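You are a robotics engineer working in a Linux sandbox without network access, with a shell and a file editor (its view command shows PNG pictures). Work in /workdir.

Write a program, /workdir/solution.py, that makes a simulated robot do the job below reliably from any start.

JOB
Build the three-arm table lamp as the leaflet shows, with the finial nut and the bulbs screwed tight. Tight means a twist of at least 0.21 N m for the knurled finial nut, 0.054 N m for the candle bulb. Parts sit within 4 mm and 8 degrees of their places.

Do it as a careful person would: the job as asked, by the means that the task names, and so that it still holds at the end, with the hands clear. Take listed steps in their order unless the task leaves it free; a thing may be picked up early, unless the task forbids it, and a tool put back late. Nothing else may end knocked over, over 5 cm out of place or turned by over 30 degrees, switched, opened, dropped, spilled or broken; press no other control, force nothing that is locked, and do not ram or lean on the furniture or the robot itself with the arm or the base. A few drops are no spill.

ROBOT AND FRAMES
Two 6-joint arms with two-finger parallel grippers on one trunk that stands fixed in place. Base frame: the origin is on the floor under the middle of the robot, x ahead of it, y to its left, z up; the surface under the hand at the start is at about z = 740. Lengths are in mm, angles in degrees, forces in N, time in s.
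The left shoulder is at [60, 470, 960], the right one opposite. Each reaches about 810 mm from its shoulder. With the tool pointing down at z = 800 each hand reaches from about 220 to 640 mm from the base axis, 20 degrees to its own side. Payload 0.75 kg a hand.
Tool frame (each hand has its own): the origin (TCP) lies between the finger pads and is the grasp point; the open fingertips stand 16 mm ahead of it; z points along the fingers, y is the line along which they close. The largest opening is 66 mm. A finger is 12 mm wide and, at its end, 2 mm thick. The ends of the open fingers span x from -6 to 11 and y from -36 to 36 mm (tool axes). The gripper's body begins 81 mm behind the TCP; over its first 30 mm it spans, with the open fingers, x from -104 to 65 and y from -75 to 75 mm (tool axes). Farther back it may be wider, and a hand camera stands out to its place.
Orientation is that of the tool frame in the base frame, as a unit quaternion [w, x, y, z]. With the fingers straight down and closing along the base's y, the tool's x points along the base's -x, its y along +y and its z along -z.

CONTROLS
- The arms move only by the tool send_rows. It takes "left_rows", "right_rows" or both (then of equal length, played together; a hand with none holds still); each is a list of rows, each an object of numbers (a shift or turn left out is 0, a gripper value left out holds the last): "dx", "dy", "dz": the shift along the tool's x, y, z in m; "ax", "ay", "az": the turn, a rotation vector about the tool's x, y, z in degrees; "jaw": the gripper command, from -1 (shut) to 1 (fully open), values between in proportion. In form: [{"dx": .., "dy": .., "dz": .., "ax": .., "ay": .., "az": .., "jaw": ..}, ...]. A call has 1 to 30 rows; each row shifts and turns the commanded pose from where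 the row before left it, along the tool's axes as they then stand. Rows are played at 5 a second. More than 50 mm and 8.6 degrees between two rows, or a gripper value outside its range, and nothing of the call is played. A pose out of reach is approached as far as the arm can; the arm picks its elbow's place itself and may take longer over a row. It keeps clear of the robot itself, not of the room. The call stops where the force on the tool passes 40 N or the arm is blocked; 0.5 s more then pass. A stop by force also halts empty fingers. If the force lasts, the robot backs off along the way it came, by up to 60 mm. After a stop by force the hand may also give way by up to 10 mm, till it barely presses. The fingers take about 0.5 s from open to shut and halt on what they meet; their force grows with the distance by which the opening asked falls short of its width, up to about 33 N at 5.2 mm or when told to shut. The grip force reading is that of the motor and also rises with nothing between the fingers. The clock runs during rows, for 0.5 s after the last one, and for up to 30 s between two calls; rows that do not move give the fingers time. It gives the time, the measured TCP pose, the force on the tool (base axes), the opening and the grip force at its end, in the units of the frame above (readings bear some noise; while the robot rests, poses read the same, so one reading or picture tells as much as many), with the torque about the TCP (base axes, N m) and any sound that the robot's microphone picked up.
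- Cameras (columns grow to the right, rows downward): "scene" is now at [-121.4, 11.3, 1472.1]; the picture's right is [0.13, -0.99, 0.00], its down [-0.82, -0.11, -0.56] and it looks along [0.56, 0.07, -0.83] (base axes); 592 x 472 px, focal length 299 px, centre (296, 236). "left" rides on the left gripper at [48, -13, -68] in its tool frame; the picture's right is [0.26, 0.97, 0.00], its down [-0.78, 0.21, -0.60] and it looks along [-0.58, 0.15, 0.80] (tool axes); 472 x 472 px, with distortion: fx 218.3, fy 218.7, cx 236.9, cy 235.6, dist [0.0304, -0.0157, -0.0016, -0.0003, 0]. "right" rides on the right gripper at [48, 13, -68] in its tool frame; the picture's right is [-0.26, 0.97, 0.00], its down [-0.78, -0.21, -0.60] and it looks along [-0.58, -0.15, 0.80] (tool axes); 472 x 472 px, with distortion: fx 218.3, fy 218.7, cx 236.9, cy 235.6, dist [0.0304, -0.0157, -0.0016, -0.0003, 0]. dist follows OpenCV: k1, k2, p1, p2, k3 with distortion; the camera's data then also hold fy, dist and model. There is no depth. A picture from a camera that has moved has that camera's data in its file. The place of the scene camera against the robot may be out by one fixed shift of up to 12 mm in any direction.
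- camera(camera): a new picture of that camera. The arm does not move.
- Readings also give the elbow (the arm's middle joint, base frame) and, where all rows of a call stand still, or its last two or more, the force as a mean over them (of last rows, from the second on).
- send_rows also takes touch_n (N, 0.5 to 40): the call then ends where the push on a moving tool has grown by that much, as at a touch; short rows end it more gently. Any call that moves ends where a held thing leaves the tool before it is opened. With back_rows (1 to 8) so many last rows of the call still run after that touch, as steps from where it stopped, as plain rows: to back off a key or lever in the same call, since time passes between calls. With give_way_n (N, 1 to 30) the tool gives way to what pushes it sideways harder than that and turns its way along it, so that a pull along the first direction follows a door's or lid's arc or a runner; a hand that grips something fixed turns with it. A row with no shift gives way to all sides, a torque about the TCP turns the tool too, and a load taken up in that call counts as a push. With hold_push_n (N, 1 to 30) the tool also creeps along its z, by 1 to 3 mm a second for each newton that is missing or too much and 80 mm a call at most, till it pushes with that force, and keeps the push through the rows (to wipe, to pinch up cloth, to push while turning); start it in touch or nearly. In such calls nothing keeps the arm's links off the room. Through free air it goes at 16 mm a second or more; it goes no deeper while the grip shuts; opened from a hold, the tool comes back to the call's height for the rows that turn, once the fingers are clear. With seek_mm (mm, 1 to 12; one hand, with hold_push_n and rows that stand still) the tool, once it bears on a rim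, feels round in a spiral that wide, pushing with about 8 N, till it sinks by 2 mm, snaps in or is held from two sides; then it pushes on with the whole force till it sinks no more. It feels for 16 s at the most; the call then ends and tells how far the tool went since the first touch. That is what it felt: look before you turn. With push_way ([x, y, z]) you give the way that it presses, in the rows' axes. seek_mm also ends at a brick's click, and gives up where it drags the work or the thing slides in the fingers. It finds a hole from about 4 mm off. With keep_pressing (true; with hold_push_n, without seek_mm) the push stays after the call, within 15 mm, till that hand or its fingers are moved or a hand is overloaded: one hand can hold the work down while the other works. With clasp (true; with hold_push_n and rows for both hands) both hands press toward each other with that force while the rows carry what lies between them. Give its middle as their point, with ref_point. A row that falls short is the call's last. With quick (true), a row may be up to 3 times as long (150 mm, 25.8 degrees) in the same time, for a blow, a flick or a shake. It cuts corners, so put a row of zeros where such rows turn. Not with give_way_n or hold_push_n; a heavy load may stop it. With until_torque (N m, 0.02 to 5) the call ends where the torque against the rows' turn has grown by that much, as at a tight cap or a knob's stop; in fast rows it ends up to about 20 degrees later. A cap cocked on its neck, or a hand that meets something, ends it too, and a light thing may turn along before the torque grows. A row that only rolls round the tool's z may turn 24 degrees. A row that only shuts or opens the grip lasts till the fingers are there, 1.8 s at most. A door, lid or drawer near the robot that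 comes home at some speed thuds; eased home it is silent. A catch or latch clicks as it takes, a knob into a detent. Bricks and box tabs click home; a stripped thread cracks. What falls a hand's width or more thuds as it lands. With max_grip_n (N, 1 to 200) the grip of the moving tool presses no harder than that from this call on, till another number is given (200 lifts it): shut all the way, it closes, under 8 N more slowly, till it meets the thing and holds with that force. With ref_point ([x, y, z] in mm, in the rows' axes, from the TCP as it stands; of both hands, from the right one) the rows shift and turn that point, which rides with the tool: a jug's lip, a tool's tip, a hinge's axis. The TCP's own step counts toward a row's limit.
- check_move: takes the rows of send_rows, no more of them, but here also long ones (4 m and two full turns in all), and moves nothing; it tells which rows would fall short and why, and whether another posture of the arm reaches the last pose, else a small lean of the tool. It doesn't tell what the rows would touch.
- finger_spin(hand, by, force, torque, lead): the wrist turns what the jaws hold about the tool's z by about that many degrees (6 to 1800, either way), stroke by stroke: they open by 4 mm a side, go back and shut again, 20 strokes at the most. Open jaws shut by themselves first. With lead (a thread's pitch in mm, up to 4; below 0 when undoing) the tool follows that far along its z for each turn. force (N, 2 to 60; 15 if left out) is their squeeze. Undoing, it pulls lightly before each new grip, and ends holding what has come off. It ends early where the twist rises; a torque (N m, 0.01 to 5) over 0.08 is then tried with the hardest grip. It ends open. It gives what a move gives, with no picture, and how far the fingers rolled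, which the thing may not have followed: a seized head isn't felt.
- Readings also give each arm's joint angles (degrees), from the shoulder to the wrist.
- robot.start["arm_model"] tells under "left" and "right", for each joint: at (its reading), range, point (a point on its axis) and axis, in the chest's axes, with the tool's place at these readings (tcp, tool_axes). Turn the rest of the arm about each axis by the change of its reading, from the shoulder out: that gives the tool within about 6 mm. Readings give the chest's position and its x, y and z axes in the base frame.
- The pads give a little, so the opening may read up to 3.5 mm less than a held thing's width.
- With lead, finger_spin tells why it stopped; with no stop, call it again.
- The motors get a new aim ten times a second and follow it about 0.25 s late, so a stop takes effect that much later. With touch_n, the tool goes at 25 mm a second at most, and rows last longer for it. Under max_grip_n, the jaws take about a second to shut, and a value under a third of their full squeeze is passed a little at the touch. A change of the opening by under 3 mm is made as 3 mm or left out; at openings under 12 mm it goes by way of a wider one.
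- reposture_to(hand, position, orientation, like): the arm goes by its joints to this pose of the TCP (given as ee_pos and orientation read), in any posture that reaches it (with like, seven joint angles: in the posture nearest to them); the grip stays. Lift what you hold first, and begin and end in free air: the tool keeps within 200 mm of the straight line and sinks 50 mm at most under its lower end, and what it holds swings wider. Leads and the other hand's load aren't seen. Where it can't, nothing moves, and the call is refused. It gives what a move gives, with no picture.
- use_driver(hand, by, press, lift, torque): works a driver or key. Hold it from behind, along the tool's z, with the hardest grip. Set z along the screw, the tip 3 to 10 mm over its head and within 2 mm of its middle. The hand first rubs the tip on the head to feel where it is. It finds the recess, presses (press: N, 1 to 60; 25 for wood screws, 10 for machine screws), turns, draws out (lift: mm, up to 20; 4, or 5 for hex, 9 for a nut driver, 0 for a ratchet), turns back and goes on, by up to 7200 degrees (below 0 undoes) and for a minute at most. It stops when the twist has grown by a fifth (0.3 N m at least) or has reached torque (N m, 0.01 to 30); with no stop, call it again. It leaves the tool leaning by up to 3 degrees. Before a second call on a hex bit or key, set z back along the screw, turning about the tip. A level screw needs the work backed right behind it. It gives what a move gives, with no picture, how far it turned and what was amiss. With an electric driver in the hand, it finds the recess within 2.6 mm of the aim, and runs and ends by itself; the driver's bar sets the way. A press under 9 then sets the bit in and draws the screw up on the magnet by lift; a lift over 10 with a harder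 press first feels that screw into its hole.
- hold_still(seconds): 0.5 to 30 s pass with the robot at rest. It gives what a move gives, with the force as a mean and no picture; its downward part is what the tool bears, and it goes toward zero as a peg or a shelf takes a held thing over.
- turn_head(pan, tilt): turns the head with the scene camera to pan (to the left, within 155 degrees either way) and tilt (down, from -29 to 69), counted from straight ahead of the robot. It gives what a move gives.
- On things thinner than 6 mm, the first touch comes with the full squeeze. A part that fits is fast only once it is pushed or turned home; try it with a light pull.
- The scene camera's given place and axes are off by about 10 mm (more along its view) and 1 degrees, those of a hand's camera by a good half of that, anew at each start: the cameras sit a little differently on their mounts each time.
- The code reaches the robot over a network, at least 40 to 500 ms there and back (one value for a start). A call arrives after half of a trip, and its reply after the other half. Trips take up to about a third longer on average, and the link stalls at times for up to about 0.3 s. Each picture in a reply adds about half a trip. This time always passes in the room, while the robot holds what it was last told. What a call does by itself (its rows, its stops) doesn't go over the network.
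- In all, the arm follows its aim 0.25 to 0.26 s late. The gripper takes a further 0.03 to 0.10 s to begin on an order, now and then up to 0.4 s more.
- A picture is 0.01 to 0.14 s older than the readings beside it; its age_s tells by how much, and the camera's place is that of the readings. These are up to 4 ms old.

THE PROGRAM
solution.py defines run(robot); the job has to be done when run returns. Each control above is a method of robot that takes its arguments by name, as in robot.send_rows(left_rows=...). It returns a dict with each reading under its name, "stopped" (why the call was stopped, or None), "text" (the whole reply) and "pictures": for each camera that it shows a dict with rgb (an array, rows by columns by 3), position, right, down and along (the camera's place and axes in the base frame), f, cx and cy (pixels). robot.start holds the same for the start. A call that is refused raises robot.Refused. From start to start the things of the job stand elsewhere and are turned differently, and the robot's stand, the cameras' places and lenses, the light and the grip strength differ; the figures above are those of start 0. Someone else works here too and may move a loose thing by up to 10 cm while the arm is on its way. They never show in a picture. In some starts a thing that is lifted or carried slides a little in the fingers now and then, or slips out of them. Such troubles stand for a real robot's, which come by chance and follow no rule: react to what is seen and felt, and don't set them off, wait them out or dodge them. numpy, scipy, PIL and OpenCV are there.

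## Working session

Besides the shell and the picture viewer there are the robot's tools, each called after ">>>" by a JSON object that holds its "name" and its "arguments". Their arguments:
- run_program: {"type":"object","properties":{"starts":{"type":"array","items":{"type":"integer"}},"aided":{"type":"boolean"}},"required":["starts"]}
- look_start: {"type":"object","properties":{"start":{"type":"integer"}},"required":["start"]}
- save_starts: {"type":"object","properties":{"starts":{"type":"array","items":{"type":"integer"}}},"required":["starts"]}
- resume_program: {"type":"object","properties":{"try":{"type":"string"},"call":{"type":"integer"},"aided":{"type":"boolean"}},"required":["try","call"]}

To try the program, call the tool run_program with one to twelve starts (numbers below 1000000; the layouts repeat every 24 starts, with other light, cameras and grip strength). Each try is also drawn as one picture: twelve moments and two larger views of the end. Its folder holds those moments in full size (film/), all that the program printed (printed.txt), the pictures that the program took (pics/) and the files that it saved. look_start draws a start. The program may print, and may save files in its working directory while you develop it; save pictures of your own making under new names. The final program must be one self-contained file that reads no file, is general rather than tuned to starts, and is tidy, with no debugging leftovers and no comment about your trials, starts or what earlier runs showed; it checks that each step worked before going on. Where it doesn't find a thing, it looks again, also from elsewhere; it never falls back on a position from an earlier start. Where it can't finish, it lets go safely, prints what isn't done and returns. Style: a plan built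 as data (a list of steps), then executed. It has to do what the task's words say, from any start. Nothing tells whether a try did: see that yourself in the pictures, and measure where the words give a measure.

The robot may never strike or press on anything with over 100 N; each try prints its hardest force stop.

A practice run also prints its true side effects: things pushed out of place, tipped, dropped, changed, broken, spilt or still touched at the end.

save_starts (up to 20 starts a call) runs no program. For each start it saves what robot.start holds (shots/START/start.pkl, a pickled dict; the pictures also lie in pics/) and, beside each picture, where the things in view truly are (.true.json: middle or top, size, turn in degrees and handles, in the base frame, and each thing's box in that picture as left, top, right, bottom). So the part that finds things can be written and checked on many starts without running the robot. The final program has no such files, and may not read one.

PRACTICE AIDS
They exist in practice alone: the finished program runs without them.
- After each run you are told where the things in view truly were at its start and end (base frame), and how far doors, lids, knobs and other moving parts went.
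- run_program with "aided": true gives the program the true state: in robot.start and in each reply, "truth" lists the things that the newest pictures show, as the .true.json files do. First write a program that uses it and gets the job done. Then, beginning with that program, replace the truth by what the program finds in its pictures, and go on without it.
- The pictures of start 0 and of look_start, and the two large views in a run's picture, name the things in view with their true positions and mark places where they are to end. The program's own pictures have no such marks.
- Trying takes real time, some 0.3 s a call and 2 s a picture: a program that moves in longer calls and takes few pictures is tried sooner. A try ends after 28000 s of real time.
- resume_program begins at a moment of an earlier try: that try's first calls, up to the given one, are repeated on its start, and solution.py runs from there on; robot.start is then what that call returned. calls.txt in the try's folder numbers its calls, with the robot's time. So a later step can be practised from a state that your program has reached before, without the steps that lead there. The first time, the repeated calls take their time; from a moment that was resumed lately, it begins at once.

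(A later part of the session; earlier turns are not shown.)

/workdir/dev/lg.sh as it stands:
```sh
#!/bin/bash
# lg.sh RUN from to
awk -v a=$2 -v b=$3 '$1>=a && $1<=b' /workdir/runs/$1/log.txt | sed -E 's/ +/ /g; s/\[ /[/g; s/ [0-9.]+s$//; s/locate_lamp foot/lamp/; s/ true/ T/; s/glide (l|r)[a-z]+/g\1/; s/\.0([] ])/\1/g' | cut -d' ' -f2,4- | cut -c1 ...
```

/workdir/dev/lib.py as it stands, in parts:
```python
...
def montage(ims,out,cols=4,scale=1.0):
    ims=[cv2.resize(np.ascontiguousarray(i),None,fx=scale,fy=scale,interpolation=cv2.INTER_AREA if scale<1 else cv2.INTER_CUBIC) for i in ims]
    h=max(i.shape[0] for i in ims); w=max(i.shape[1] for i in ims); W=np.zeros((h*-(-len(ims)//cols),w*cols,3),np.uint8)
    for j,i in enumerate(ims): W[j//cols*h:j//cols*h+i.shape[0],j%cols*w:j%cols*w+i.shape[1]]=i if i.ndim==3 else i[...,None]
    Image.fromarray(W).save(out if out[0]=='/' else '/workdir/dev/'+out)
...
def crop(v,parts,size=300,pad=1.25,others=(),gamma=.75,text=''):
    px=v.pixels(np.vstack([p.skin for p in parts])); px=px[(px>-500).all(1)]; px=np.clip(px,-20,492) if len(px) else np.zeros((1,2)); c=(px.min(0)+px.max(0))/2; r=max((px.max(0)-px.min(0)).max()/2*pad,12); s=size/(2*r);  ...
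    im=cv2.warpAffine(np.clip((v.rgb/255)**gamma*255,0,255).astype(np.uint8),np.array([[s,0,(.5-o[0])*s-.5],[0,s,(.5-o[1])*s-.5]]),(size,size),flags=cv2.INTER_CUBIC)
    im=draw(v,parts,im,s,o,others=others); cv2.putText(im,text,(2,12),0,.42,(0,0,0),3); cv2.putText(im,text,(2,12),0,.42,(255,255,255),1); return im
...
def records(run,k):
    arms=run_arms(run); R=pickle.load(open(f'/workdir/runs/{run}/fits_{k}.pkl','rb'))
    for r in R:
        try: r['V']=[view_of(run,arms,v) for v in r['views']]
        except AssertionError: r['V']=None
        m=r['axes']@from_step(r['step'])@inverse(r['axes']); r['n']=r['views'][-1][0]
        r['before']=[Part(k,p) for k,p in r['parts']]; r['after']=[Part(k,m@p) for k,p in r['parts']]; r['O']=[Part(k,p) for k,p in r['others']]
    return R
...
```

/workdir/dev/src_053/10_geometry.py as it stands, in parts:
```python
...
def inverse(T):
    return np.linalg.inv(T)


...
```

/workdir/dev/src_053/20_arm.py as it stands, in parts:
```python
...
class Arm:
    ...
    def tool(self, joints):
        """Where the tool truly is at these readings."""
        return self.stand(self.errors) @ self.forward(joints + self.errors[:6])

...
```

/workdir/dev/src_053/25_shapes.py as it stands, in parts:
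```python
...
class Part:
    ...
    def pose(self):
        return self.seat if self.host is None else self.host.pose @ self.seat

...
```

```bash
cd /workdir/dev; ./lg.sh 053_start18 478 528 | cut -c1-150; ./lg.sh 053_start18 674 760 | grep -v "swing right" | awk '{ if ($2!="swing") print; else { n=split($0,a,"miss \\["); split(a[2],m," "); if (m[1]^2+m[2]^2+m[3]^2>80) print } }' | cut -c1-150; cat v2.py
```

```text
478 gl [304.8 145.3 767.4] miss [0.6 -0.8 0.8] 0.5 F [-2.9 2.9 2.2] w 63.1
479 shut left F [-2.5 3.2 3.9] w 45.6 23.1
480 note_load cover [0.3 -0.2 -0 -0.2 -0.3 -0] sup 0.39/0.39 n82 T [303 139 756] tilt 0 relerr [1.4 -0.8 1.6]
480 kept cover 0.90 117
481 gl [303.3 144.5 810.9] miss [-1.1 -0.5 -1.5] 0.5 F [0.2 -0.7 -4.3] w 45.6
482 kept cover 0.93 117
482 plan cover held [304.5 139.2 799.6] -> [334.3 21.1 883.7] left lean 16 camera up cost 1 [0 63]
483 swing left 3 [295.1 72 955.1] [53 19 86 15 72 104] miss [1.4 2.1 -2.9]
484 kept cover 0.83 117
484 lamp [-0.4 -0.5 -0.7 -0.3 -0.6 -0.1] sup 0.41/0.41 n701 T [333 20 829] tilt 0 err [1.7 0.2 -0.7]
485 gl [336.3 24.7 951.9] miss [-1 -0.7 -2.7] 0.3 F [-5.6 6.5 -3.2] w 45.6
486 gl [336.9 25.4 937.8] miss [-0.4 0.1 -1.8] 0.3 F [-1.6 1.1 0.5] w 45.6
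487 kept cover 0.81 117
487 lamp [0.6 -0 -0.6 -0.3 -0.4 0] sup 0.41/0.43 n1287 T [333 20 829] tilt 0 err [1.9 0.2 -0.6]
488 gl [338.9 24.9 931.3] miss [1.1 -0.4 -0.4] 0.3 F [0.6 -0.7 1.9] w 45.6
489 kept cover 0.82 117
489 lamp [0.4 0.1 -0.8 -0.3 -0.3 -0] sup 0.42/0.43 n1279 T [333 20 829] tilt 0 err [2.3 0.2 -0.8]
490 gl [338.9 25.4 928.6] miss [0.6 -0 0.1] 0.1 F [6 -8 -0.2] w 45.6
491 gl [338.8 25.5 925.2] miss [0.4 0.1 -0.5] 0.1 F [-2.4 4.7 -1] w 45.6
492 gl [339 25.7 923.5] miss [0.6 0.3 0.6] 0.1 F [0 -0.2 2] w 45.6
493 gl [338.3 25 921.1] miss [0 -0.4 1] 0.1 F [0.9 -0.3 1.8] w 45.6
493 PECK cover [0 0] [0.1 -0.4 -5.4] True
494 gl [339.6 24.2 903.9] miss [1.2 -0.8 4.9] 0.7 F [1.3 -0.6 10.1] w 45.4
495 kept cover 0.80 117
496 gl [339.3 24 903.9] miss [0 -0.1 0.1] 0.4 F [-2.3 2.9 4.2] w 45.4
498 gl [347.9 35.7 952.5] miss [0.5 0.1 0.7] 0.3 F [0.2 -1 -3.1] w 63.4
499 lamp [0.3 -0.2 -0.5 -0.2 -0.2 0.1] sup 0.43/0.43 n906 T [333 20 829] tilt 0 err [2.4 0.2 -0.5]
499 confirm cover [0.7 0.9 -0 0.3 -0.4 -0] sup 0.61/0.61 n82 T [333 19 893] tilt 0 relerr [0.5 0 -1]
499 STEP 11 mount nut cpu 68
499 plan nut loose [538.4 192.5 765.7] -> [335.2 20.5 906.5] left lean 0 camera down cost 2 [44 44]
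501 swing left 3 [534.5 190.1 830.7] [30 48 58 1 75 -128] miss [-0.8 -1.3 -1.6]
502 locate nut [-0.1 0.4 -0 -0 0 0] sup 0.45/0.45 n93
503 gl [535 191.4 798.1] miss [-0.2 -0.4 1.2] 0.2 F [-0.5 -0.5 2] w 44.5
504 locate nut [0.2 -0.1 0.1 -0 -0 -0] sup 0.43/0.40 n182
505 gl [536.3 192.2 777.4] miss [0.9 0.5 0.4] 0.3 F [1.8 -2.1 2.8] w 44.5
506 locate nut [-0.3 0.3 0.2 -0 -0.1 0] sup 0.41/0.39 n280
507 gl [535.3 192.4 766.6] miss [0.3 0.4 -0.5] 0.2 F [-1.9 1 1.4] w 44.5
508 shut left F [-2.6 2.5 4.8] w 26.8 23.1
509 note_load nut [-0.1 -0.1 -0.2 -0 -0.1 0] sup 0.45/0.45 n74
509 kept nut 0.78 96
510 gl [536 192 810.9] miss [0.7 -0.2 -0.5] 0.3 F [-0.1 -0.4 -3.9] w 26.8
511 kept nut 0.86 96
511 plan nut held [538.1 192.9 809.8] -> [335.2 20.5 906.5] left lean 0 camera down cost 0 [0 44]
513 swing left 3 [313.8 69.7 958.8] [58 24 76 0 81 132] miss [-0.2 2.5 1.2]
514 kept nut 0.89 96
514 lamp [-0.5 0 -0.8 -0.3 -0.3 0.1] sup 0.42/0.42 n655 T [333 20 829] tilt 0 err [2.1 0.1 -0.8]
515 gl [335.1 23 950.3] miss [-0.5 -0.2 -2.9] 0.2 F [-5.8 8.4 -2] w 26.8
516 gl [335.4 23 937.7] miss [-0.2 -0.2 -0.5] 0.1 F [0.8 -1.2 1.8] w 26.8
517 kept nut 0.86 96
517 lamp [-0.2 -0.2 -0.9 -0.2 -0.4 -0.1] sup 0.44/0.44 n1257 T [333 20 829] tilt 0 err [2.1 -0 -0.9]
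518 gl [335.4 22.8 929.8] miss [-0 -0.2 -0.4] 0.1 F [1 -1.7 2.7] w 26.8
519 kept nut 0.82 96
519 lamp [0 -0 -0.7 -0.2 -0.4 -0] sup 0.44/0.44 n1270 T [333 20 829] tilt 0 err [2.2 0 -0.7]
520 gl [336 21.9 928.1] miss [0.5 -1.1 1.3] 0.2 F [5.2 -8.3 -0.6] w 26.8
521 gl [336.3 21.6 927.5] miss [0.8 -1.4 3.4] 0.4 F [4.7 -8.6 -0.2] w 26.8
522 gl [336 20.8 923.3] miss [0.6 -2.2 2] 0.4 F [3.2 -5 9.4] w 26.7
523 gl [336.1 20.9 923.2] miss [0.7 -2.1 4.8] 0.8 F [1.5 -3.8 12.1] w 26.7
524 gl [336.2 20.8 923.1] miss [0.8 -2.2 7.5] 0.9 F [1 -1.8 13.9] w 26.7
524 PECK nut [0 0] [0.9 -2.4 -2.2] True
527 twirl left -220 q6 -87 z 922.2 twist 0.08 F [2.8 -4.5 -2] w 26.8
528 gl [333.4 19 925.7] miss [-1 1.9 -3.9] 0.7 F [-5.5 9.3 -17.2] w 26.7
678 swing left 1 [334.4 141.3 919.8] [45 11 105 15 53 -52] miss [-4.9 -10.4 9.4]
680 swing left 1 [433.5 174.7 872.3] [26 31 88 34 68 -105] miss [9.7 8.4 1.5]
682 swing left 1 [449.6 207.1 822.1] [17 40 88 48 71 -123] miss [13 18.5 -0.8]
684 swing left 1 [441.3 435.6 967.6] [18 -4 120 -35 50 -133] miss [-3.3 -8.8 -9.4]
694 swing left 1 [456.9 170.4 1026.2] [30 21 69 18 82 -6] miss [1.6 -0.8 9.2]
732 TROUBLE the nut isn't to be found
732 SEARCH nut [339.2 19.9 988.8]
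# v2.py RUN:n ...  : full views with the believed lines of the last fit made in them
import sys
from lib import *
ims=[]
for a in sys.argv[1:]:
    run,n=a.split(':'); n=int(n); run=glob.glob(f'/workdir/runs/{run.replace("_","_start")}')[0].split('/')[-1]
    steps=[int(l.split()[3]) for l in open(f'/workdir/runs/{run}/log.txt') if ' STEP ' in l and int(l.split()[0])<n]
    arms=run_arms(run); d=pickle.load(open(f'/workdir/runs/{run}/views/{n}.pkl','rb')); v=view_of(run,arms,d[1])
    im=np.clip((v.rgb/255)**.8*255,0,255).astype(np.uint8); t=''
    for r in pickle.load(open(f'/workdir/runs/{run}/fits_{steps[-1]}.pkl','rb')):
        if r['views'][-1][0]==n:
            m=r['axes']@from_step(r['step'])@inverse(r['axes']); L=sight(v,[(SHAPES[k],m@p) for k,p in r['parts']],[(SHAPES[k],p) for k,p in r['others']])
            for p in v.pixels(L.points).round().astype(int): im[p[1],p[0]]=(255,0,0)
            t+=f" {r['parts'][0][0]} {r['support']:.2f}"
    cv2.putText(im,a+t,(4,16),0,.5,(255,255,0),1); ims.append(im)
montage(ims,'a.png',cols=min(len(ims),3))
```

```bash
cd /workdir/dev; ./lg.sh 053_start16 1068 1240 | grep -v "kept" | cut -c1-135
```

```text
2564 right -1 q6 10 z 956.6 twist 0.01 F [-3.1 -4.3 1.2] w 31.3 miss [0.3 -0 -0.1]
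2567 right -1 q6 56 z 956.2 twist -0.02 F [-2.9 -4.9 1.3] w 31.3 miss [0.6 -0 -0.2]
2571 right -1 q6 102 z 955.7 twist 0.03 F [3.3 4.9 0.6] w 31.3 miss [0.3 -0.4 -0.3]
2574 right -1 q6 148 z 955.9 twist 0.02 F [2.2 4.9 0.6] w 31.3 miss [0.4 0 0.1]
2589 right 280 q6 -131 z 953.8 twist 0.03 F [-1.4 -1.4 1.2] w 47.2
2589 [0.3 -0.6 0.1 0.3 0.6 0.2] sup 0.55/0.55 n556 T [384 -59 829] tilt 0 err [0.1 -1.9 -0.8]
2589 arm [0.2 -0.2 0 -0 0.1 -0.1] sup 0.47/0.47 n342 T [324 -82 883] tilt 0 relerr [-1.4 -0 2]
2589 bulb [-0.2 0.1 -0.3 -0 -0 0] sup 0.65/0.65 n73
2592 [288.3 -98.5 955.1] miss [0.9 -0.3 -0.1] 0.1 F [-3.2 -5.4 -1.6] w 47.2
2594 right F [-1.5 -0.8 0.9] w 31.7 12.1
2598 right -1 q6 -84 z 955 twist 0.08 F [-4.1 -5.2 -0.4] w 31.7 miss [-0.1 0.3 -0.5]
2602 right -1 q6 -37 z 954.6 twist 0.05 F [-1.2 0 0.2] w 31.7 miss [0.2 0.2 -0.9]
2605 right -1 q6 9 z 954.6 twist 0.00 F [5.6 8.5 -2.5] w 31.7 miss [0.7 0.2 -0.9]
2609 right -1 q6 56 z 954.5 twist 0.05 F [3 3.3 -6] w 31.7 miss [1.1 -0.9 -1]
2612 right -1 q6 102 z 954.1 twist 0.07 F [4.7 5.2 -2.7] w 31.7 miss [0.8 -0.5 -1.4]
2616 right -1 q6 148 z 955 twist 0.25 F [4 4.6 -3.3] w 31.7 miss [-0 0.7 -0.5]
2623 [278.9 -113.5 1011.1] miss [-0.7 0.8 2.2] 0.6 F [3.7 5.7 0.6] w 65.5
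2623 [-0.4 0.2 0.6 0.4 0.6 -0.6] sup 0.46/0.46 n1079 T [384 -59 829] tilt 0 err [0.1 -2.4 -0.2]
2623 arm [0.2 -0.2 0.1 -0 -0.3 -0.1] sup 0.48/0.48 n235 T [324 -82 883] tilt 0 relerr [-1.9 0.8 2.3]
2623 bulb [-0.3 -0.1 -0.1 0 -0 0] sup 0.53/0.53 n51
2623 25 mount shade 1 cpu 132
2623 shade loose [339.8 398.6 773.4] -> [463.8 -124 892.6] left lean 52 camera up cost 29 [66 66]
2629 right 1 [301.2 -467.4 1087.9] [0 -23 108 1 94 0] miss [-1 3.5 5.7]
2634 left 1 [315.7 345 828.7] [57 24 126 -52 70 -27] miss [2.2 -0.1 0.4]
2634 shade [-0.4 -0.5 0.3 -0.1 -0.3 0] sup 0.32/0.32 n246 T [341 401 774] tilt 0 relerr [-3 0.3 -0.3]
2638 [325.4 367.9 808] miss [0.3 -1.4 0.5] 0.4 F [-0.1 -1.1 2] w 65.5
2638 shade [0.4 0.3 0.4 -0.1 -0.3 0] sup 0.32/0.32 n499 T [341 401 774] tilt 0 relerr [-2.5 0.6 -0.2]
2641 [333.5 382.2 796] miss [1 -1.6 0.7] 0.2 F [0.2 -1.8 1.8] w 65.5
2641 shade [-0.1 0.1 0.3 -0 -0.2 0] sup 0.33/0.32 n746 T [341 401 774] tilt 0 relerr [-2.7 0.6 -0.4]
2643 [335.8 389.8 789.1] miss [-0.1 -1.1 0.2] 0.2 F [0.5 -1.2 1.6] w 65.5
2645 left F [0.1 -1.9 1.5] w 52.9 21.4
2645 shade [0.2 -0.1 0.3 -0.2 0.2 -0.3] sup 0.33/0.33 n216 T [341 401 774] tilt 0 relerr [-2.5 0.9 -0.7]
2645 shade 0.96 248
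2650 [335.1 391.7 832.1] miss [-0.5 1.2 -1.3] 0.2 F [1.9 -2.4 -5.2] w 52.9
2650 shade 0.97 248
2650 shade held [339.4 400 818] -> [463.8 -124 892.6] left lean 51 camera up cost 25 [0 66]
2657 left 3 [431.8 -76.3 1047.8] [59 32 60 -16 37 -163] miss [-4 -3.7 -11.7]
2657 shade 0.98 248
2657 [-0.2 -0.8 -1.3 -0.2 1 -2.1] sup 0.44/0.44 n997 T [384 -59 829] tilt 0 err [0.8 -1.6 -0.1]
2657 arm [-0.5 -0 -0.2 0 -0.4 -0.7] sup 0.52/0.52 n206 T [434 -99 883] tilt 0 relerr [-1.9 -1.7 1.6]
2657 the left hand can't reach there
2657 shade held [438.2 -83.1 1035.4] -> [415 160 749] left lean 52 camera up cost 2 [0 66]
2671 left 3 [418.4 170.6 835] [23 29 113 76 47 49] miss [3.5 1.2 6.1]
2671 shade 0.97 248
2674 [415.6 168.9 806.7] miss [0.8 -0.5 -0.2] 0.6 F [-4.1 1.8 2.4] w 52.9
2676 [415.6 168.9 797.3] miss [0.7 -0.5 3.3] 1 F [-4.9 3.4 8.5] w 52.9
2676 shade 0.97 248
2679 [415.9 168.9 797.6] miss [0.3 -0.2 0] 0 F [-2.2 2.5 3.9] w 52.9
2683 [415.1 208 826.8] miss [-0.4 -1 -0.4] 0.3 F [4.8 -1.3 -4.5] w 65.9
2683 shade [1 0.7 1 0 0 0] sup 0.32/0.32 n248 T [417 161 783] tilt 0 relerr [-4.2 -0 2]
2683 shade loose [447.7 418.3 773.6] -> [462.5 -125.1 891.1] left lean 53 camera up cost 26 [66 66]
2688 left 3 [443.1 475.8 828.2] [-22 33 107 47 73 40] miss [-0.5 -2.1 -0.2]
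2688 shade [0.2 0.9 0.7 -0.1 0.1 0] sup 0.34/0.34 n245 T [448 420 774] tilt 0 relerr [-3.6 0.3 1.9]
2692 [447.1 452.1 808.5] miss [1.3 0.8 0.7] 0.1 F [1.7 0.7 2.5] w 65.9
2692 shade [0.1 -0.3 0.6 -0.1 0 0] sup 0.35/0.36 n505 T [448 420 774] tilt 0 relerr [-3.5 0 1.7]
2694 [448.1 435.8 795.5] miss [1.2 0.4 0.2] 0.3 F [0.7 -0.3 2] w 65.9
2694 shade [0 0 0.5 -0.1 -0 0] sup 0.36/0.37 n753 T [448 420 774] tilt 0 relerr [-3.4 0 1.6]
2697 [448.7 426.7 790] miss [1.2 -0.8 1] 0.2 F [0.2 0.4 2] w 65.9
2699 left F [1.6 1.4 2.7] w 55.4 22.3
2699 shade [0.1 -0.2 0.4 -0.1 0.8 -0.2] sup 0.37/0.37 n221 T [449 420 774] tilt 0 relerr [-3.3 -0.5 1.4]
2699 shade 0.95 283
2703 [448.1 426.8 833] miss [-0.1 0.2 -1.5] 0.5 F [5.6 1.4 -5.1] w 55.4
2703 shade 1.00 283
2703 shade held [448.7 418.6 817.2] -> [495 10 749] left lean 52 camera up cost 5 [0 66]
2709 left 3 [496.9 21.9 825.8] [34 55 61 54 56 83] miss [0.7 4 -4.3]
2709 shade 0.96 283
2712 [497.3 17.6 807.7] miss [1.1 -0.2 -0.4] 0.4 F [-4.4 4 2.5] w 55.4
2715 [497.7 17.8 799] miss [1.5 -0 3.9] 0.5 F [-6.5 5.6 7.7] w 55.4
2715 shade 0.98 283
2717 [497.9 17.5 799.1] miss [0.2 -0.1 0] 0.2 F [0.3 0.8 4.1] w 55.4
2721 [505.5 55.3 828.2] miss [1.1 -1.5 -0.2] 0.4 F [8.7 -5.7 -3.9] w 65.5
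2721 shade [0.2 1 1.1 0 -0 -0] sup 0.31/0.31 n249 T [497 12 783] tilt 0 relerr [-3.8 -0.6 2]
2721 shade loose [496.7 10.3 783.8] -> [462.5 -125.1 891.1] left lean 53 camera up cost 29 [66 66]
2724 left 1 [507.2 69 839] [29 51 67 56 60 77] miss [0.1 -0.5 0.9]
2724 shade [0.3 -0.1 1 -0 -0 0] sup 0.31/0.31 n248 T [497 12 783] tilt 0 relerr [-3.5 -0.7 2]
2728 [503 42.9 816] miss [0.4 0.8 -0.7] 0.4 F [-4.1 4.6 1.6] w 65.5
2728 shade [-0.2 -0.1 1.3 0 -0 0] sup 0.31/0.30 n501 T [497 12 783] tilt 0 relerr [-3.7 -0.8 2.3]
2731 [499.8 27.3 805.4] miss [0.1 0.9 0.5] 0.3 F [-7.2 4.4 2] w 65.5
2731 shade [0.1 -0.2 1.2 -0 -0 0] sup 0.31/0.32 n752 T [497 12 783] tilt 0 relerr [-3.6 -1 2.2]
2734 [498.1 19.2 798] miss [-0.2 0.8 -0.7] 0.2 F [-7.6 5.7 4] w 65.5
2735 left F [-8 5.2 2.3] w 55.8 19.8
2735 shade [0.2 -0.2 0.8 -0.1 0.8 -0.1] sup 0.32/0.32 n217 T [498 11 783] tilt 0 relerr [-3.9 -0.9 2]
2735 shade 0.96 226
2739 [498.2 17.3 841.3] miss [-0.8 -0.4 -1.6] 0.3 F [9.4 -6.7 -5.4] w 55.8
2739 shade 1.00 226
2739 shade held [496.3 8.6 826.8] -> [462.5 -125.1 891.1] left lean 53 camera up cost 26 [0 66]
2754 left 3 [432 -75.2 1055.7] [61 33 58 -26 41 -150] miss [-2 -0.4 -2.4]
2754 shade 0.99 226
2754 [4.4 -1 0.8 0.5 1.6 1.4] sup 0.44/0.44 n1065 T [384 -59 829] tilt 0 err [2.3 -2.7 3.5]
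2754 arm [-0.2 -0 -0.1 -0 -0.1 -1.2] sup 0.34/0.34 n207 T [434 -99 883] tilt 0 relerr [-1.7 -1.2 1.6]
2754 the left hand can't reach there
2754 shade held [439.4 -80.4 1041.4] -> [406.2 35 893.8] left lean 52 camera up cost 2 [0 66]
2766 left 1 [369.7 -2.1 1061.6] [42 42 40 47 94 97] miss [2.6 0.2 0.6]
2766 shade 1.01 226
2766 [-0.5 2.4 -1.5 -0.2 1.2 -1.1] sup 0.53/0.53 n477 T [384 -59 829] tilt 0 err [1 -1.6 -0.9]
2766 arm [-0.3 0.1 0 0 -0 0.5] sup 0.48/0.48 n226 T [397 4 883] tilt 0 relerr [-3 -0.5 2.5]
2770 [408.9 43.1 1056.2] miss [-0.9 -0.8 1.4] 0.3 F [-9.6 7.9 -3.1] w 55.8
2772 [409.3 44.2 1041.4] miss [-0.6 0.4 1.7] 0.2 F [12.9 -8.3 1.8] w 55.8
2772 shade 0.97 226
2772 [1 0.5 -1.4 -0.2 1.2 0.1] sup 0.33/0.42 n1444 T [384 -59 829] tilt 0 err [2.1 -1.4 -0.6]
2772 arm [-0.3 -0 -0 0 0 0.7] sup 0.43/0.43 n283 T [397 4 883] tilt 0 relerr [-3.6 -0.7 2.4]
2775 [411 45 1032.1] miss [1.2 0.6 0.3] 0.1 F [12 -8.3 1.1] w 55.8
2775 shade 0.93 226
2775 [-2.5 -2.3 -0.7 0.2 1.1 1] sup 0.32/0.45 n1538 T [384 -59 829] tilt 0 err [1.5 -2.7 -0.7]
2775 arm [0.5 0.1 0.1 0 0.4 -0.6] sup 0.29/0.26 n307 T [397 4 883] tilt 0 relerr [-4.3 -0 2.1]
2778 [407.5 43.2 1030.1] miss [-0.6 0.3 0.4] 0.1 F [7.9 -4.7 -1.1] w 55.8
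2781 [407 43.1 1026.1] miss [-1.1 0.2 -0.7] 0.3 F [2 -1.1 1.1] w 55.8
2783 [406.5 44.1 1026.2] miss [-1.5 1.1 2.2] 0.3 F [-0.6 -0.7 -3] w 55.8
2785 [407.5 43.6 1018.2] miss [-0.5 0.6 -3.1] 0.3 F [0.9 -0.3 0.4] w 55.8
2785 shade [0 0] [-0.5 0.8 -8.8] True
2787 [407.3 44.2 1002.3] miss [-0.2 0.5 -2.7] 0.3 F [3.2 -2.1 1] w 55.8
2787 shade 0.99 226
2791 [406.7 45 959.2] miss [-0.8 1.2 -0.7] 0.2 F [1.9 -0.7 1.1] w 55.8
2791 shade 0.94 226
2795 [407.4 44.5 941.3] miss [-0.1 0.8 4.9] 0.7 F [-6.4 4.7 5.3] w 55.8
2795 shade 0.94 226
2797 [408 44.7 941.3] miss [0.4 0.4 -0.4] 1 F [2.7 -1.8 4.9] w 55.8
2802 [431.1 76 971.6] miss [-1.3 -0.4 1.2] 0.2 F [-8.3 4.5 -1] w 65.9
2802 [-2.8 0.2 -0.7 -0.3 0.8 0.5] sup 0.34/0.34 n1310 T [384 -59 829] tilt 0 err [1.2 -3.7 -0]
2802 arm [-0.1 -0 -0.3 0 0.2 -0.3] sup 0.25/0.25 n390 T [397 4 883] tilt 0 relerr [-4.6 -0 1.6]
2802 shade [-0.1 1.2 -1.2 1.2 0.2 0] sup 0.36/0.36 n224 T [403 39 927] tilt 0 relerr [-4.7 0.7 -2.6]
2802 26 mount shade 2 cpu 144
2802 shade loose [416.4 159.9 783.7] -> [365 120 749] left lean 8 camera down cost 1 [66 66]
2810 left 3 [411.2 166.5 870.2] [42 24 94 -3 54 -9] miss [-1.1 1.8 1.1]
2810 shade [-0.8 -0.5 0.8 -0 0.1 -0] sup 0.53/0.53 n252 T [417 161 783] tilt 0 relerr [-3.9 1.6 1.2]
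2812 [413.1 161.4 833.9] miss [-1.4 0.7 -0.3] 0.6 F [-1 0.2 2.3] w 65.9
2812 shade [-0.3 0.2 1 0 0.1 -0] sup 0.53/0.53 n506 T [417 161 783] tilt 0 relerr [-4.2 1.7 1.4]
2815 [416.2 158.9 813.5] miss [0.2 0.1 -1.1] 0.3 F [-4.9 4 1.8] w 65.9
2815 shade [-0 -0 1 0.1 0.1 -0] sup 0.53/0.52 n748 T [417 161 783] tilt 0 relerr [-4.2 1.7 1.5]
2818 [417.7 157.8 805.9] miss [1 0 1.2] 0.3 F [-2.9 2.4 1.9] w 65.9
2820 left F [-4.4 4.6 1.4] w 53.6 22.2
2820 shade [-0.1 -0.1 0.1 0 0 -0] sup 0.49/0.49 n221 T [417 161 783] tilt 0 relerr [-3.9 2.1 1.4]
2820 shade 0.92 307
2824 [417.5 157.8 850.6] miss [-0.2 0.3 -0.1] 0.3 F [2.2 -2.6 -3.6] w 53.6
2824 shade 0.99 307
2824 shade held [415.3 160.2 828.2] -> [365 120 749] left lean 8 camera down cost 0 [0 66]
2828 left 1 [369.3 121 836] [52 28 95 -9 50 34] miss [1.6 1.8 -0.7]
2828 shade 0.95 307
2831 [367 119.1 815.1] miss [-0.7 -0.1 0.4] 0.2 F [-0.1 -0.1 2.7] w 53.6
2833 [367.4 117.5 806] miss [-0.4 -1.6 4.3] 0.5 F [-5 4.6 10.4] w 53.6
2833 shade 0.82 307
2836 [367.5 117 805.7] miss [-0 -0.2 -0] 0.2 F [0.1 0.3 6.7] w 53.6
2840 [359.6 117.1 854.7] miss [-0.5 -1.3 -0.3] 0.3 F [0.6 -0.9 -4.1] w 65.5
2840 shade [-0.2 0.1 1.1 -0 0.1 -0] sup 0.56/0.56 n252 T [366 120 783] tilt 0 relerr [-3.4 1.3 1.5]
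2840 shade loose [365.1 118.1 783.8] -> [462.3 -125.9 891.7] right lean 37 camera up cost 11 [66 66]
2846 left 1 [301.6 463.4 1084.4] [-1 -23 108 1 93 -1] miss [-0.3 -0.4 1.5]
2855 right 3 [327.7 92.2 830.8] [74 52 59 -39 54 -107] miss [6.9 -9.7 -21.5]
2855 shade [0.8 0 0.8 -0.1 0 -0] sup 0.32/0.32 n254 T [366 120 783] tilt 0 relerr [-2.6 1.3 1.2]
2858 [340.9 108.1 821] miss [-0.7 -1.3 -3.2] 0.6 F [-3.7 -9.5 0.7] w 65.5
2858 shade [-0.2 0.1 0.7 0.1 -0 -0] sup 0.31/0.29 n480 T [366 120 783] tilt 0 relerr [-2.8 1.4 1.2]
2861 [353.7 112.9 807.1] miss [0.9 -0.6 -1.3] 0.4 F [-1.8 -9.6 2.2] w 65.5
2861 shade [0.2 -0 0.8 0.3 -0 -0] sup 0.32/0.33 n673 T [366 120 783] tilt 0 relerr [-2.5 1.4 1.3]
2864 [358.9 115.3 799.3] miss [0.1 -0.2 -1.2] 0.3 F [-3.4 -9 2.5] w 65.5
2865 right F [-3.6 -10.4 1.6] w 54.4 22.0
2865 shade [0.1 -0.4 0.1 0 -0.6 0.1] sup 0.39/0.39 n182 T [366 121 783] tilt 0 relerr [-2.5 1.2 1.4]
2865 shade 0.99 186
2870 [359.2 115.5 836.3] miss [-0.4 -0.6 -7.4] 0.6 F [0.4 2.9 -5.4] w 54.4
2870 shade 1.00 186
2870 shade held [364.6 118.3 821.4] -> [462.3 -125.9 891.7] right lean 37 camera up cost 1 [0 66]
2883 right 3 [480.3 -152 1066.4] [27 17 74 30 67 121] miss [-3.2 1.9 6.8]
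2883 shade 0.97 186
2883 [1.8 -0.3 1.6 0.1 0.1 -0.3] sup 0.30/0.30 n519 T [384 -59 829] tilt 0 err [4.4 -2.8 1.9]
2883 arm [0 0 0 -0 -0.2 1] sup 0.23/0.23 n167 T [434 -99 883] tilt 0 relerr [-1 -0.4 1.7]
2886 [465 -131.1 1061.8] miss [0.7 -0.1 3.6] 0.7 F [8.6 3.8 1.2] w 54.4
2889 [465.1 -130.3 1043.6] miss [0.8 0.7 0.4] 0.1 F [0.1 0 1.9] w 54.4
2889 shade 0.96 186
2889 [0.2 -1.2 2 0.4 0.2 -0.1] sup 0.26/0.28 n1058 T [384 -59 829] tilt 0 err [4.3 -3.2 2.7]
2889 arm [-0.2 -0 0.1 -0 -0.1 -0.2] sup 0.18/0.22 n293 T [434 -99 883] tilt 0 relerr [-1.3 -0.5 1.9]
2892 [464.4 -133.1 1036.6] miss [0.4 -0.9 0.8] 0.3 F [7.7 4.5 0.3] w 54.4
2892 shade 0.95 186
2892 [-0.2 0.2 1.6 0.4 0.2 -0] sup 0.27/0.29 n1083 T [384 -59 829] tilt 0 err [4.3 -2.8 2.2]
2892 arm [-0.1 -0.1 0.1 -0 -0.4 0.2] sup 0.20/0.23 n282 T [434 -99 883] tilt 0 relerr [-1.4 -0.3 2.3]
2895 [464 -132.5 1033.2] miss [0.4 -1.1 -0.7] 0.3 F [0.6 -0.4 1.9] w 54.4
2897 [463.9 -132.9 1029.8] miss [0.4 -1.5 -1.3] 0.3 F [1.6 0.3 1.8] w 54.4
2899 [464.5 -132.8 1026.9] miss [1 -1.4 -1.4] 0.3 F [-0.4 0.5 2] w 54.4
2901 [464.1 -132.7 1026.5] miss [0.6 -1.3 1] 0.4 F [6.4 2.7 -0.1] w 54.4
2901 shade [0 0] [0.5 -1.2 -4.5] True
2904 [463.6 -133.2 1008] miss [-0.4 -0.5 -1] 0.4 F [0.5 -0.2 1.8] w 54.4
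2904 shade 0.96 186
2908 [463.5 -132.2 963.3] miss [-0.6 0.4 -0.8] 0.3 F [1.1 0.8 2.8] w 54.4
2908 shade 0.96 186
2911 [466.6 -131.1 949.6] miss [2.5 1.5 9.1] 1 F [-0.8 -0.2 9.4] w 54.0
2911 shade 0.90 186
2916 [462.7 -132.2 1043.5] miss [-1.4 0.4 -0.6] 0.5 F [1.2 1 -3.5] w 54.0
2918 [463.4 -132.1 1044.5] miss [0 -1.2 0.4] 0.4 F [-1.9 -2.7 -0.6] w 54.0
2920 [464.3 -131.5 1033.9] miss [1 -0.6 -2.1] 0.5 F [0.1 -0.6 1.8] w 54.0
2922 [462.5 -129.7 1031.4] miss [-0.8 1.2 0.3] 0.2 F [7.8 4.1 1] w 54.0
2924 [462.7 -129.9 1027.6] miss [-0.6 1 -0.7] 0.5 F [-0.2 -0.4 1.7] w 54.0
2926 [463 -130 1024.7] miss [-0.4 0.9 -0.8] 0.7 F [0.4 -0.6 2.1] w 54.0
2926 shade [-0.2 0.5] [-1 1.2 -6.3] True
2929 [462.4 -130.1 1007.7] miss [-0.2 0 -1.3] 0.4 F [0.6 -0.4 1.9] w 54.0
2929 shade 0.88 186
2933 [462.5 -129.9 963.4] miss [-0 0.3 -0.6] 0.4 F [0.5 -0.2 2.7] w 54.0
2933 shade 0.88 186
2936 [464.8 -127.9 947.4] miss [2.2 2.2 6.8] 1 F [0.5 0.6 9.1] w 53.6
2936 shade 0.47 186
2936 shade [0 -0 -0.4 -0.5 -4.7 -0.3] sup 0.97/0.97 n183 T [467 -120 931] tilt 5 relerr [-6 2.1 -0.1]
2936 shade [0 -0 0 -0 0.1 -0] sup 0.37/0.37 n155 T [467 -120 931] tilt 5 relerr [-6 2.2 -0.1]
2936 shade 0.97 176
2939 [465.1 -126.6 947.6] miss [0.2 0.7 0.4] 0.3 F [-1 -0.7 4.4] w 53.6
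2944 [459 -155.7 989.3] miss [0.3 1 2.3] 0.5 F [6.9 4.4 -0.3] w 65.9
2944 [-1.4 0.3 1.6 0 0.4 -0.3] sup 0.24/0.24 n1188 T [384 -59 829] tilt 0 err [3 -3.2 2.1]
2944 arm [0.1 0 -0 -0 0.1 0.2] sup 0.14/0.14 n390 T [435 -98 883] tilt 0 relerr [-2.4 -1.5 2.2]
2944 shade [0.3 -0.3 1.1 0.2 0.8 0] sup 0.12/0.12 n208 T [463 -119 931] tilt 11 relerr [-3.3 -3.2 -2.8]
2944 the shade isn't seen on its seat
2944 shade [463.4 -124.7 928.7]
2950 right 1 [463.8 -197.3 944.8] [19 20 97 51 59 83] miss [0.3 1.2 0.9]
2957 right 3 [389.9 -169.9 937.2] [43 20 86 -1 74 14] miss [0.5 -2.4 -1.8]
2961 right 1 [463.9 -255.3 914.4] [22 20 93 15 62 -74] miss [0.5 1.2 4]
```

```bash
cd /workdir/dev; cat > lg.sh <<'EOF'
#!/bin/bash
# lg.sh RUN from to
awk -v a=$2 -v b=$3 '$1>=a && $1<=b' /workdir/runs/$1/log.txt | sed -E 's/ +/ /g; s/^ //; s/\[ /[/g; s/ [0-9.]+s$//; s/locate_lamp foot/lamp/; s/ true/ T/; s/glide (l|r)[a-z]+/g\1/; s/\.0([] ])/\1/g' | cut -d' ' -f1,3- | cut -c1-170
EOF
./lg.sh 053_start16 1140 1240 | grep " lamp " | cut -c1-100; tail -22 lib.py | head -30
```

```text
1145 lamp [4.4 -1 0.8 0.5 1.6 1.4] sup 0.44/0.44 n1065 T [384 -59 829] tilt 0 err [2.3 -2.7 3.5]
1148 lamp [-0.5 2.4 -1.5 -0.2 1.2 -1.1] sup 0.53/0.53 n477 T [384 -59 829] tilt 0 err [1 -1.6 -0.9]
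1151 lamp [1 0.5 -1.4 -0.2 1.2 0.1] sup 0.33/0.42 n1444 T [384 -59 829] tilt 0 err [2.1 -1.4 -0.6]
1153 lamp [-2.5 -2.3 -0.7 0.2 1.1 1] sup 0.32/0.45 n1538 T [384 -59 829] tilt 0 err [1.5 -2.7 -0.7]
1167 lamp [-2.8 0.2 -0.7 -0.3 0.8 0.5] sup 0.34/0.34 n1310 T [384 -59 829] tilt 0 err [1.2 -3.7 -0]
1203 lamp [1.8 -0.3 1.6 0.1 0.1 -0.3] sup 0.30/0.30 n519 T [384 -59 829] tilt 0 err [4.4 -2.8 1.9]
1206 lamp [0.2 -1.2 2 0.4 0.2 -0.1] sup 0.26/0.28 n1058 T [384 -59 829] tilt 0 err [4.3 -3.2 2.7]
1208 lamp [-0.2 0.2 1.6 0.4 0.2 -0] sup 0.27/0.29 n1083 T [384 -59 829] tilt 0 err [4.3 -2.8 2.2]
1234 lamp [-1.4 0.3 1.6 0 0.4 -0.3] sup 0.24/0.24 n1188 T [384 -59 829] tilt 0 err [3 -3.2 2.1]
        arms[a['side']]=Arm(a['side']); arms[a['side']].__dict__.update(a)
    return arms
_views={}
def view_of(run,arms,rec):
    n,side,joints,opening,focal,centre,dist=rec
    if (run,n) not in _views:
        f=glob.glob(f'/workdir/runs/{run}/views/{n}.pkl') or glob.glob(f'/workdir/runs/{run}/pics/{n:03d}_{side}.*[gG]'); assert f,(run,n)
        v=View(arms[side],dict(rgb=cv2.imdecode(pickle.load(open(f[0],'rb'))[0],1) if f[0].endswith('pkl') else np.array(Image.open(f[0]).convert('RGB')),f=focal[0],fy=focal[1],cx=centre[0]+.5,cy=centre[1]+.5,dist=dist),joints,opening); v.number=n; _views[run,n]=v
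    return _views[run,n]
def records(run,k):
    arms=run_arms(run); R=pickle.load(open(f'/workdir/runs/{run}/fits_{k}.pkl','rb'))
    for r in R:
        try: r['V']=[view_of(run,arms,v) for v in r['views']]
        except AssertionError: r['V']=None
        m=r['axes']@from_step(r['step'])@inverse(r['axes']); r['n']=r['views'][-1][0]
        r['before']=[Part(k,p) for k,p in r['parts']]; r['after']=[Part(k,m@p) for k,p in r['parts']]; r['O']=[Part(k,p) for k,p in r['others']]
    return R
def job_of(run,k):
    S=pickle.load(open(f'/workdir/runs/{run}/state_{k}.pkl','rb')); src=open('/workdir/dev/wrap.py').read(); G=dict(globals(),Dev=type('Dev',(),{}))
    exec(src[src.index('def restore'):src.index('real_carry_out,')],G)
    class R: start={f'{s}_{k}':v for s in('left','right') for k,v in dict(orientation=[0,0,1,0],ee_pos=[300,0,1000],gripper_width=66,torque=[0,0,0]).items()}
    job=Job(R); G['restore'](job,S); return job
```

```bash
cd /workdir/dev; export OPENBLAS_NUM_THREADS=1; python3 v2.py 053_16:1148 053_16:1153 053_16:1167 053_16:1203 053_16:1208 053_16:1234
```

```text
(no output)
```

View /workdir/dev/a.png

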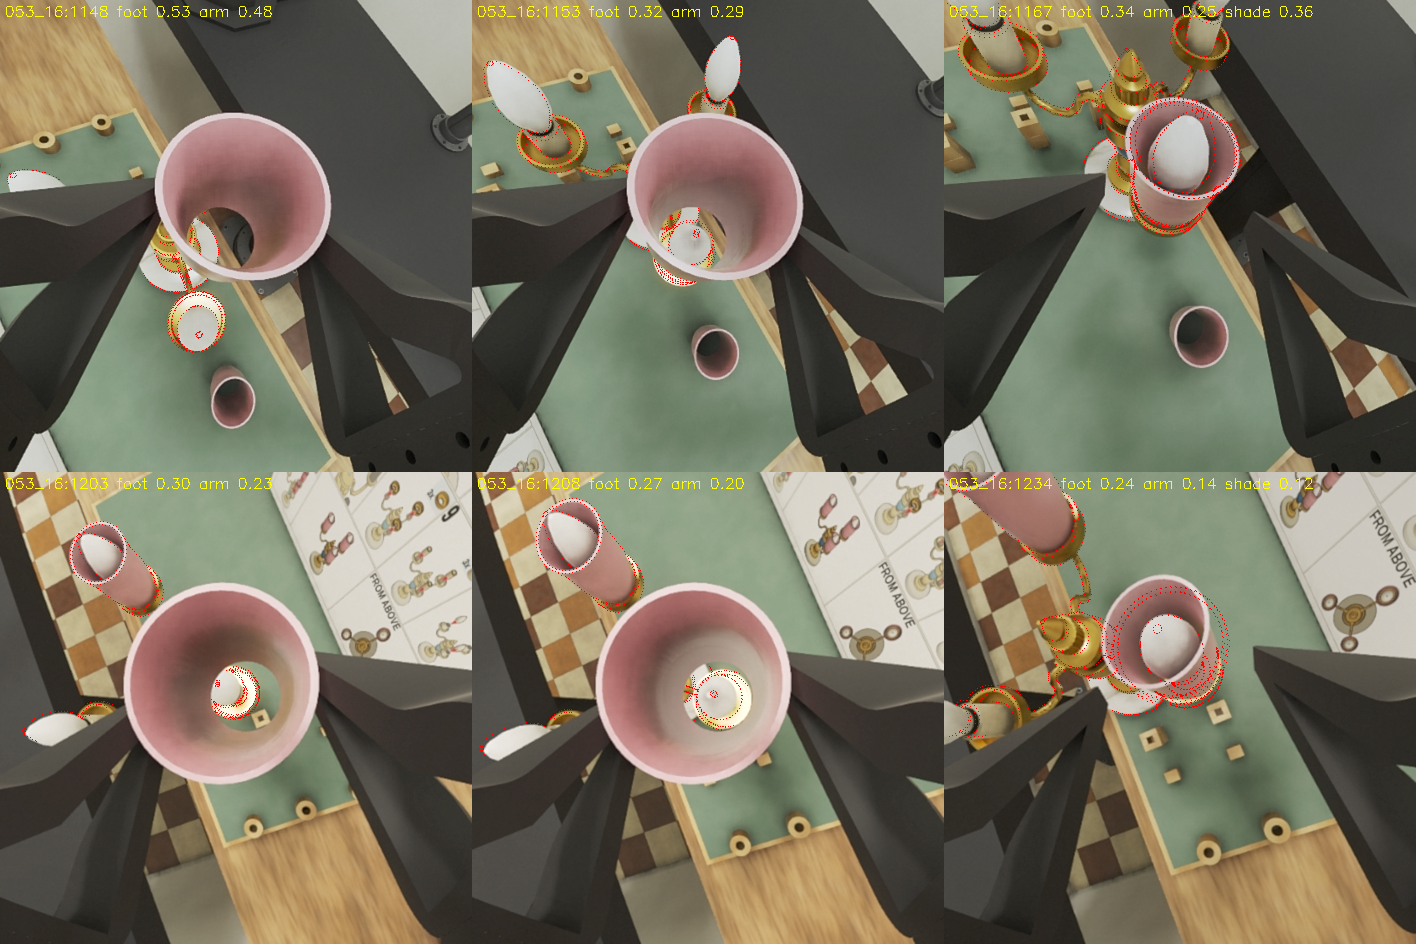

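```bash
cd /workdir/dev; export OPENBLAS_NUM_THREADS=1; cat > t12.py <<'EOF'
from lib import *
run='053_start16'; R=records(run,26); ims=[]
for r in R:
    if 1195<r['n']<1235: print(r['n'],r['who'],r['parts'][0][0],round(r['support'],2))
pick=lambda n,who,k:[r for r in R if r['n']==n and r['who']==who and r['parts'][0][0]==k][0]
nl=[r for r in R if r['who']=='note_load' and 1195<r['n']<1203][0]
ims.append(crop(nl['V'][-1],nl['after'],460,text='note'))
seat=inverse(nl['V'][-1].tool)@nl['after'][0].pose
for n in (1203,1208):
    r=pick(n,'locate_lamp','arm'); v=r['V'][-1]; sh=Part('shade',v.tool@seat); ims.append(crop(v,[sh]+r['after'],460,pad=1.0,text=str(n)))
    print(n,sh.pose[:3,3],sh.pose[:3,2],[ (p.kind,p.pose[:3,3]) for p in r['after']],[(t['name'],t['centre'],t['tilt']) for t in r['truth'] if 'shade' in t['name'] or 'bulb' in t['name'] or 'pan' in t['name']])
montage(ims,'a.png',3)
EOF
python3 t12.py
```

```text
1198 note_load shade 0.39
1203 locate_lamp foot 0.3
1203 locate_lamp arm 0.23
1206 locate_lamp foot 0.26
1206 locate_lamp arm 0.18
1208 locate_lamp foot 0.27
1208 locate_lamp arm 0.2
1230 examine shade 0.97
1230 note_load shade 0.37
1234 locate_lamp foot 0.24
1234 locate_lamp arm 0.14
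1234 confirm shade 0.12
1203 [ 482.39 -145.35 1018.38] [-0.02  0.01  1.  ] [('arm', array([401.99, -72.94, 879.88])), ('sleeve', array([ 465.05, -125.08,  894.26])), ('pan', array([ 465.06, -125.15,  890.86])), ('bulb', array([ 465.05, -124.76,  911.46]))] [('drip pan', [463.0, -121.0, 895.0], 0), ('tulip shade', [483.0, -144.0, 1051.0], 2), ('drip pan', [291.0, -96.0, 895.0], 0), ('tulip shade', [403.0, 39.0, 927.0], 0), ('drip pan', [404.0, 39.0, 895.0], 0)]
1208 [ 465.13 -126.84  987.78] [-0.    0.02  1.  ] [('arm', array([401.78, -73.73, 879.91])), ('sleeve', array([ 464.69, -125.84,  895.11])), ('pan', array([ 464.72, -125.92,  891.71])), ('bulb', array([ 464.56, -125.41,  912.31]))] [('drip pan', [463.0, -121.0, 895.0], 0), ('tulip shade', [466.0, -125.0, 1020.0], 1), ('drip pan', [291.0, -96.0, 895.0], 0), ('tulip shade', [403.0, 39.0, 927.0], 0), ('drip pan', [404.0, 39.0, 895.0], 0)]
```

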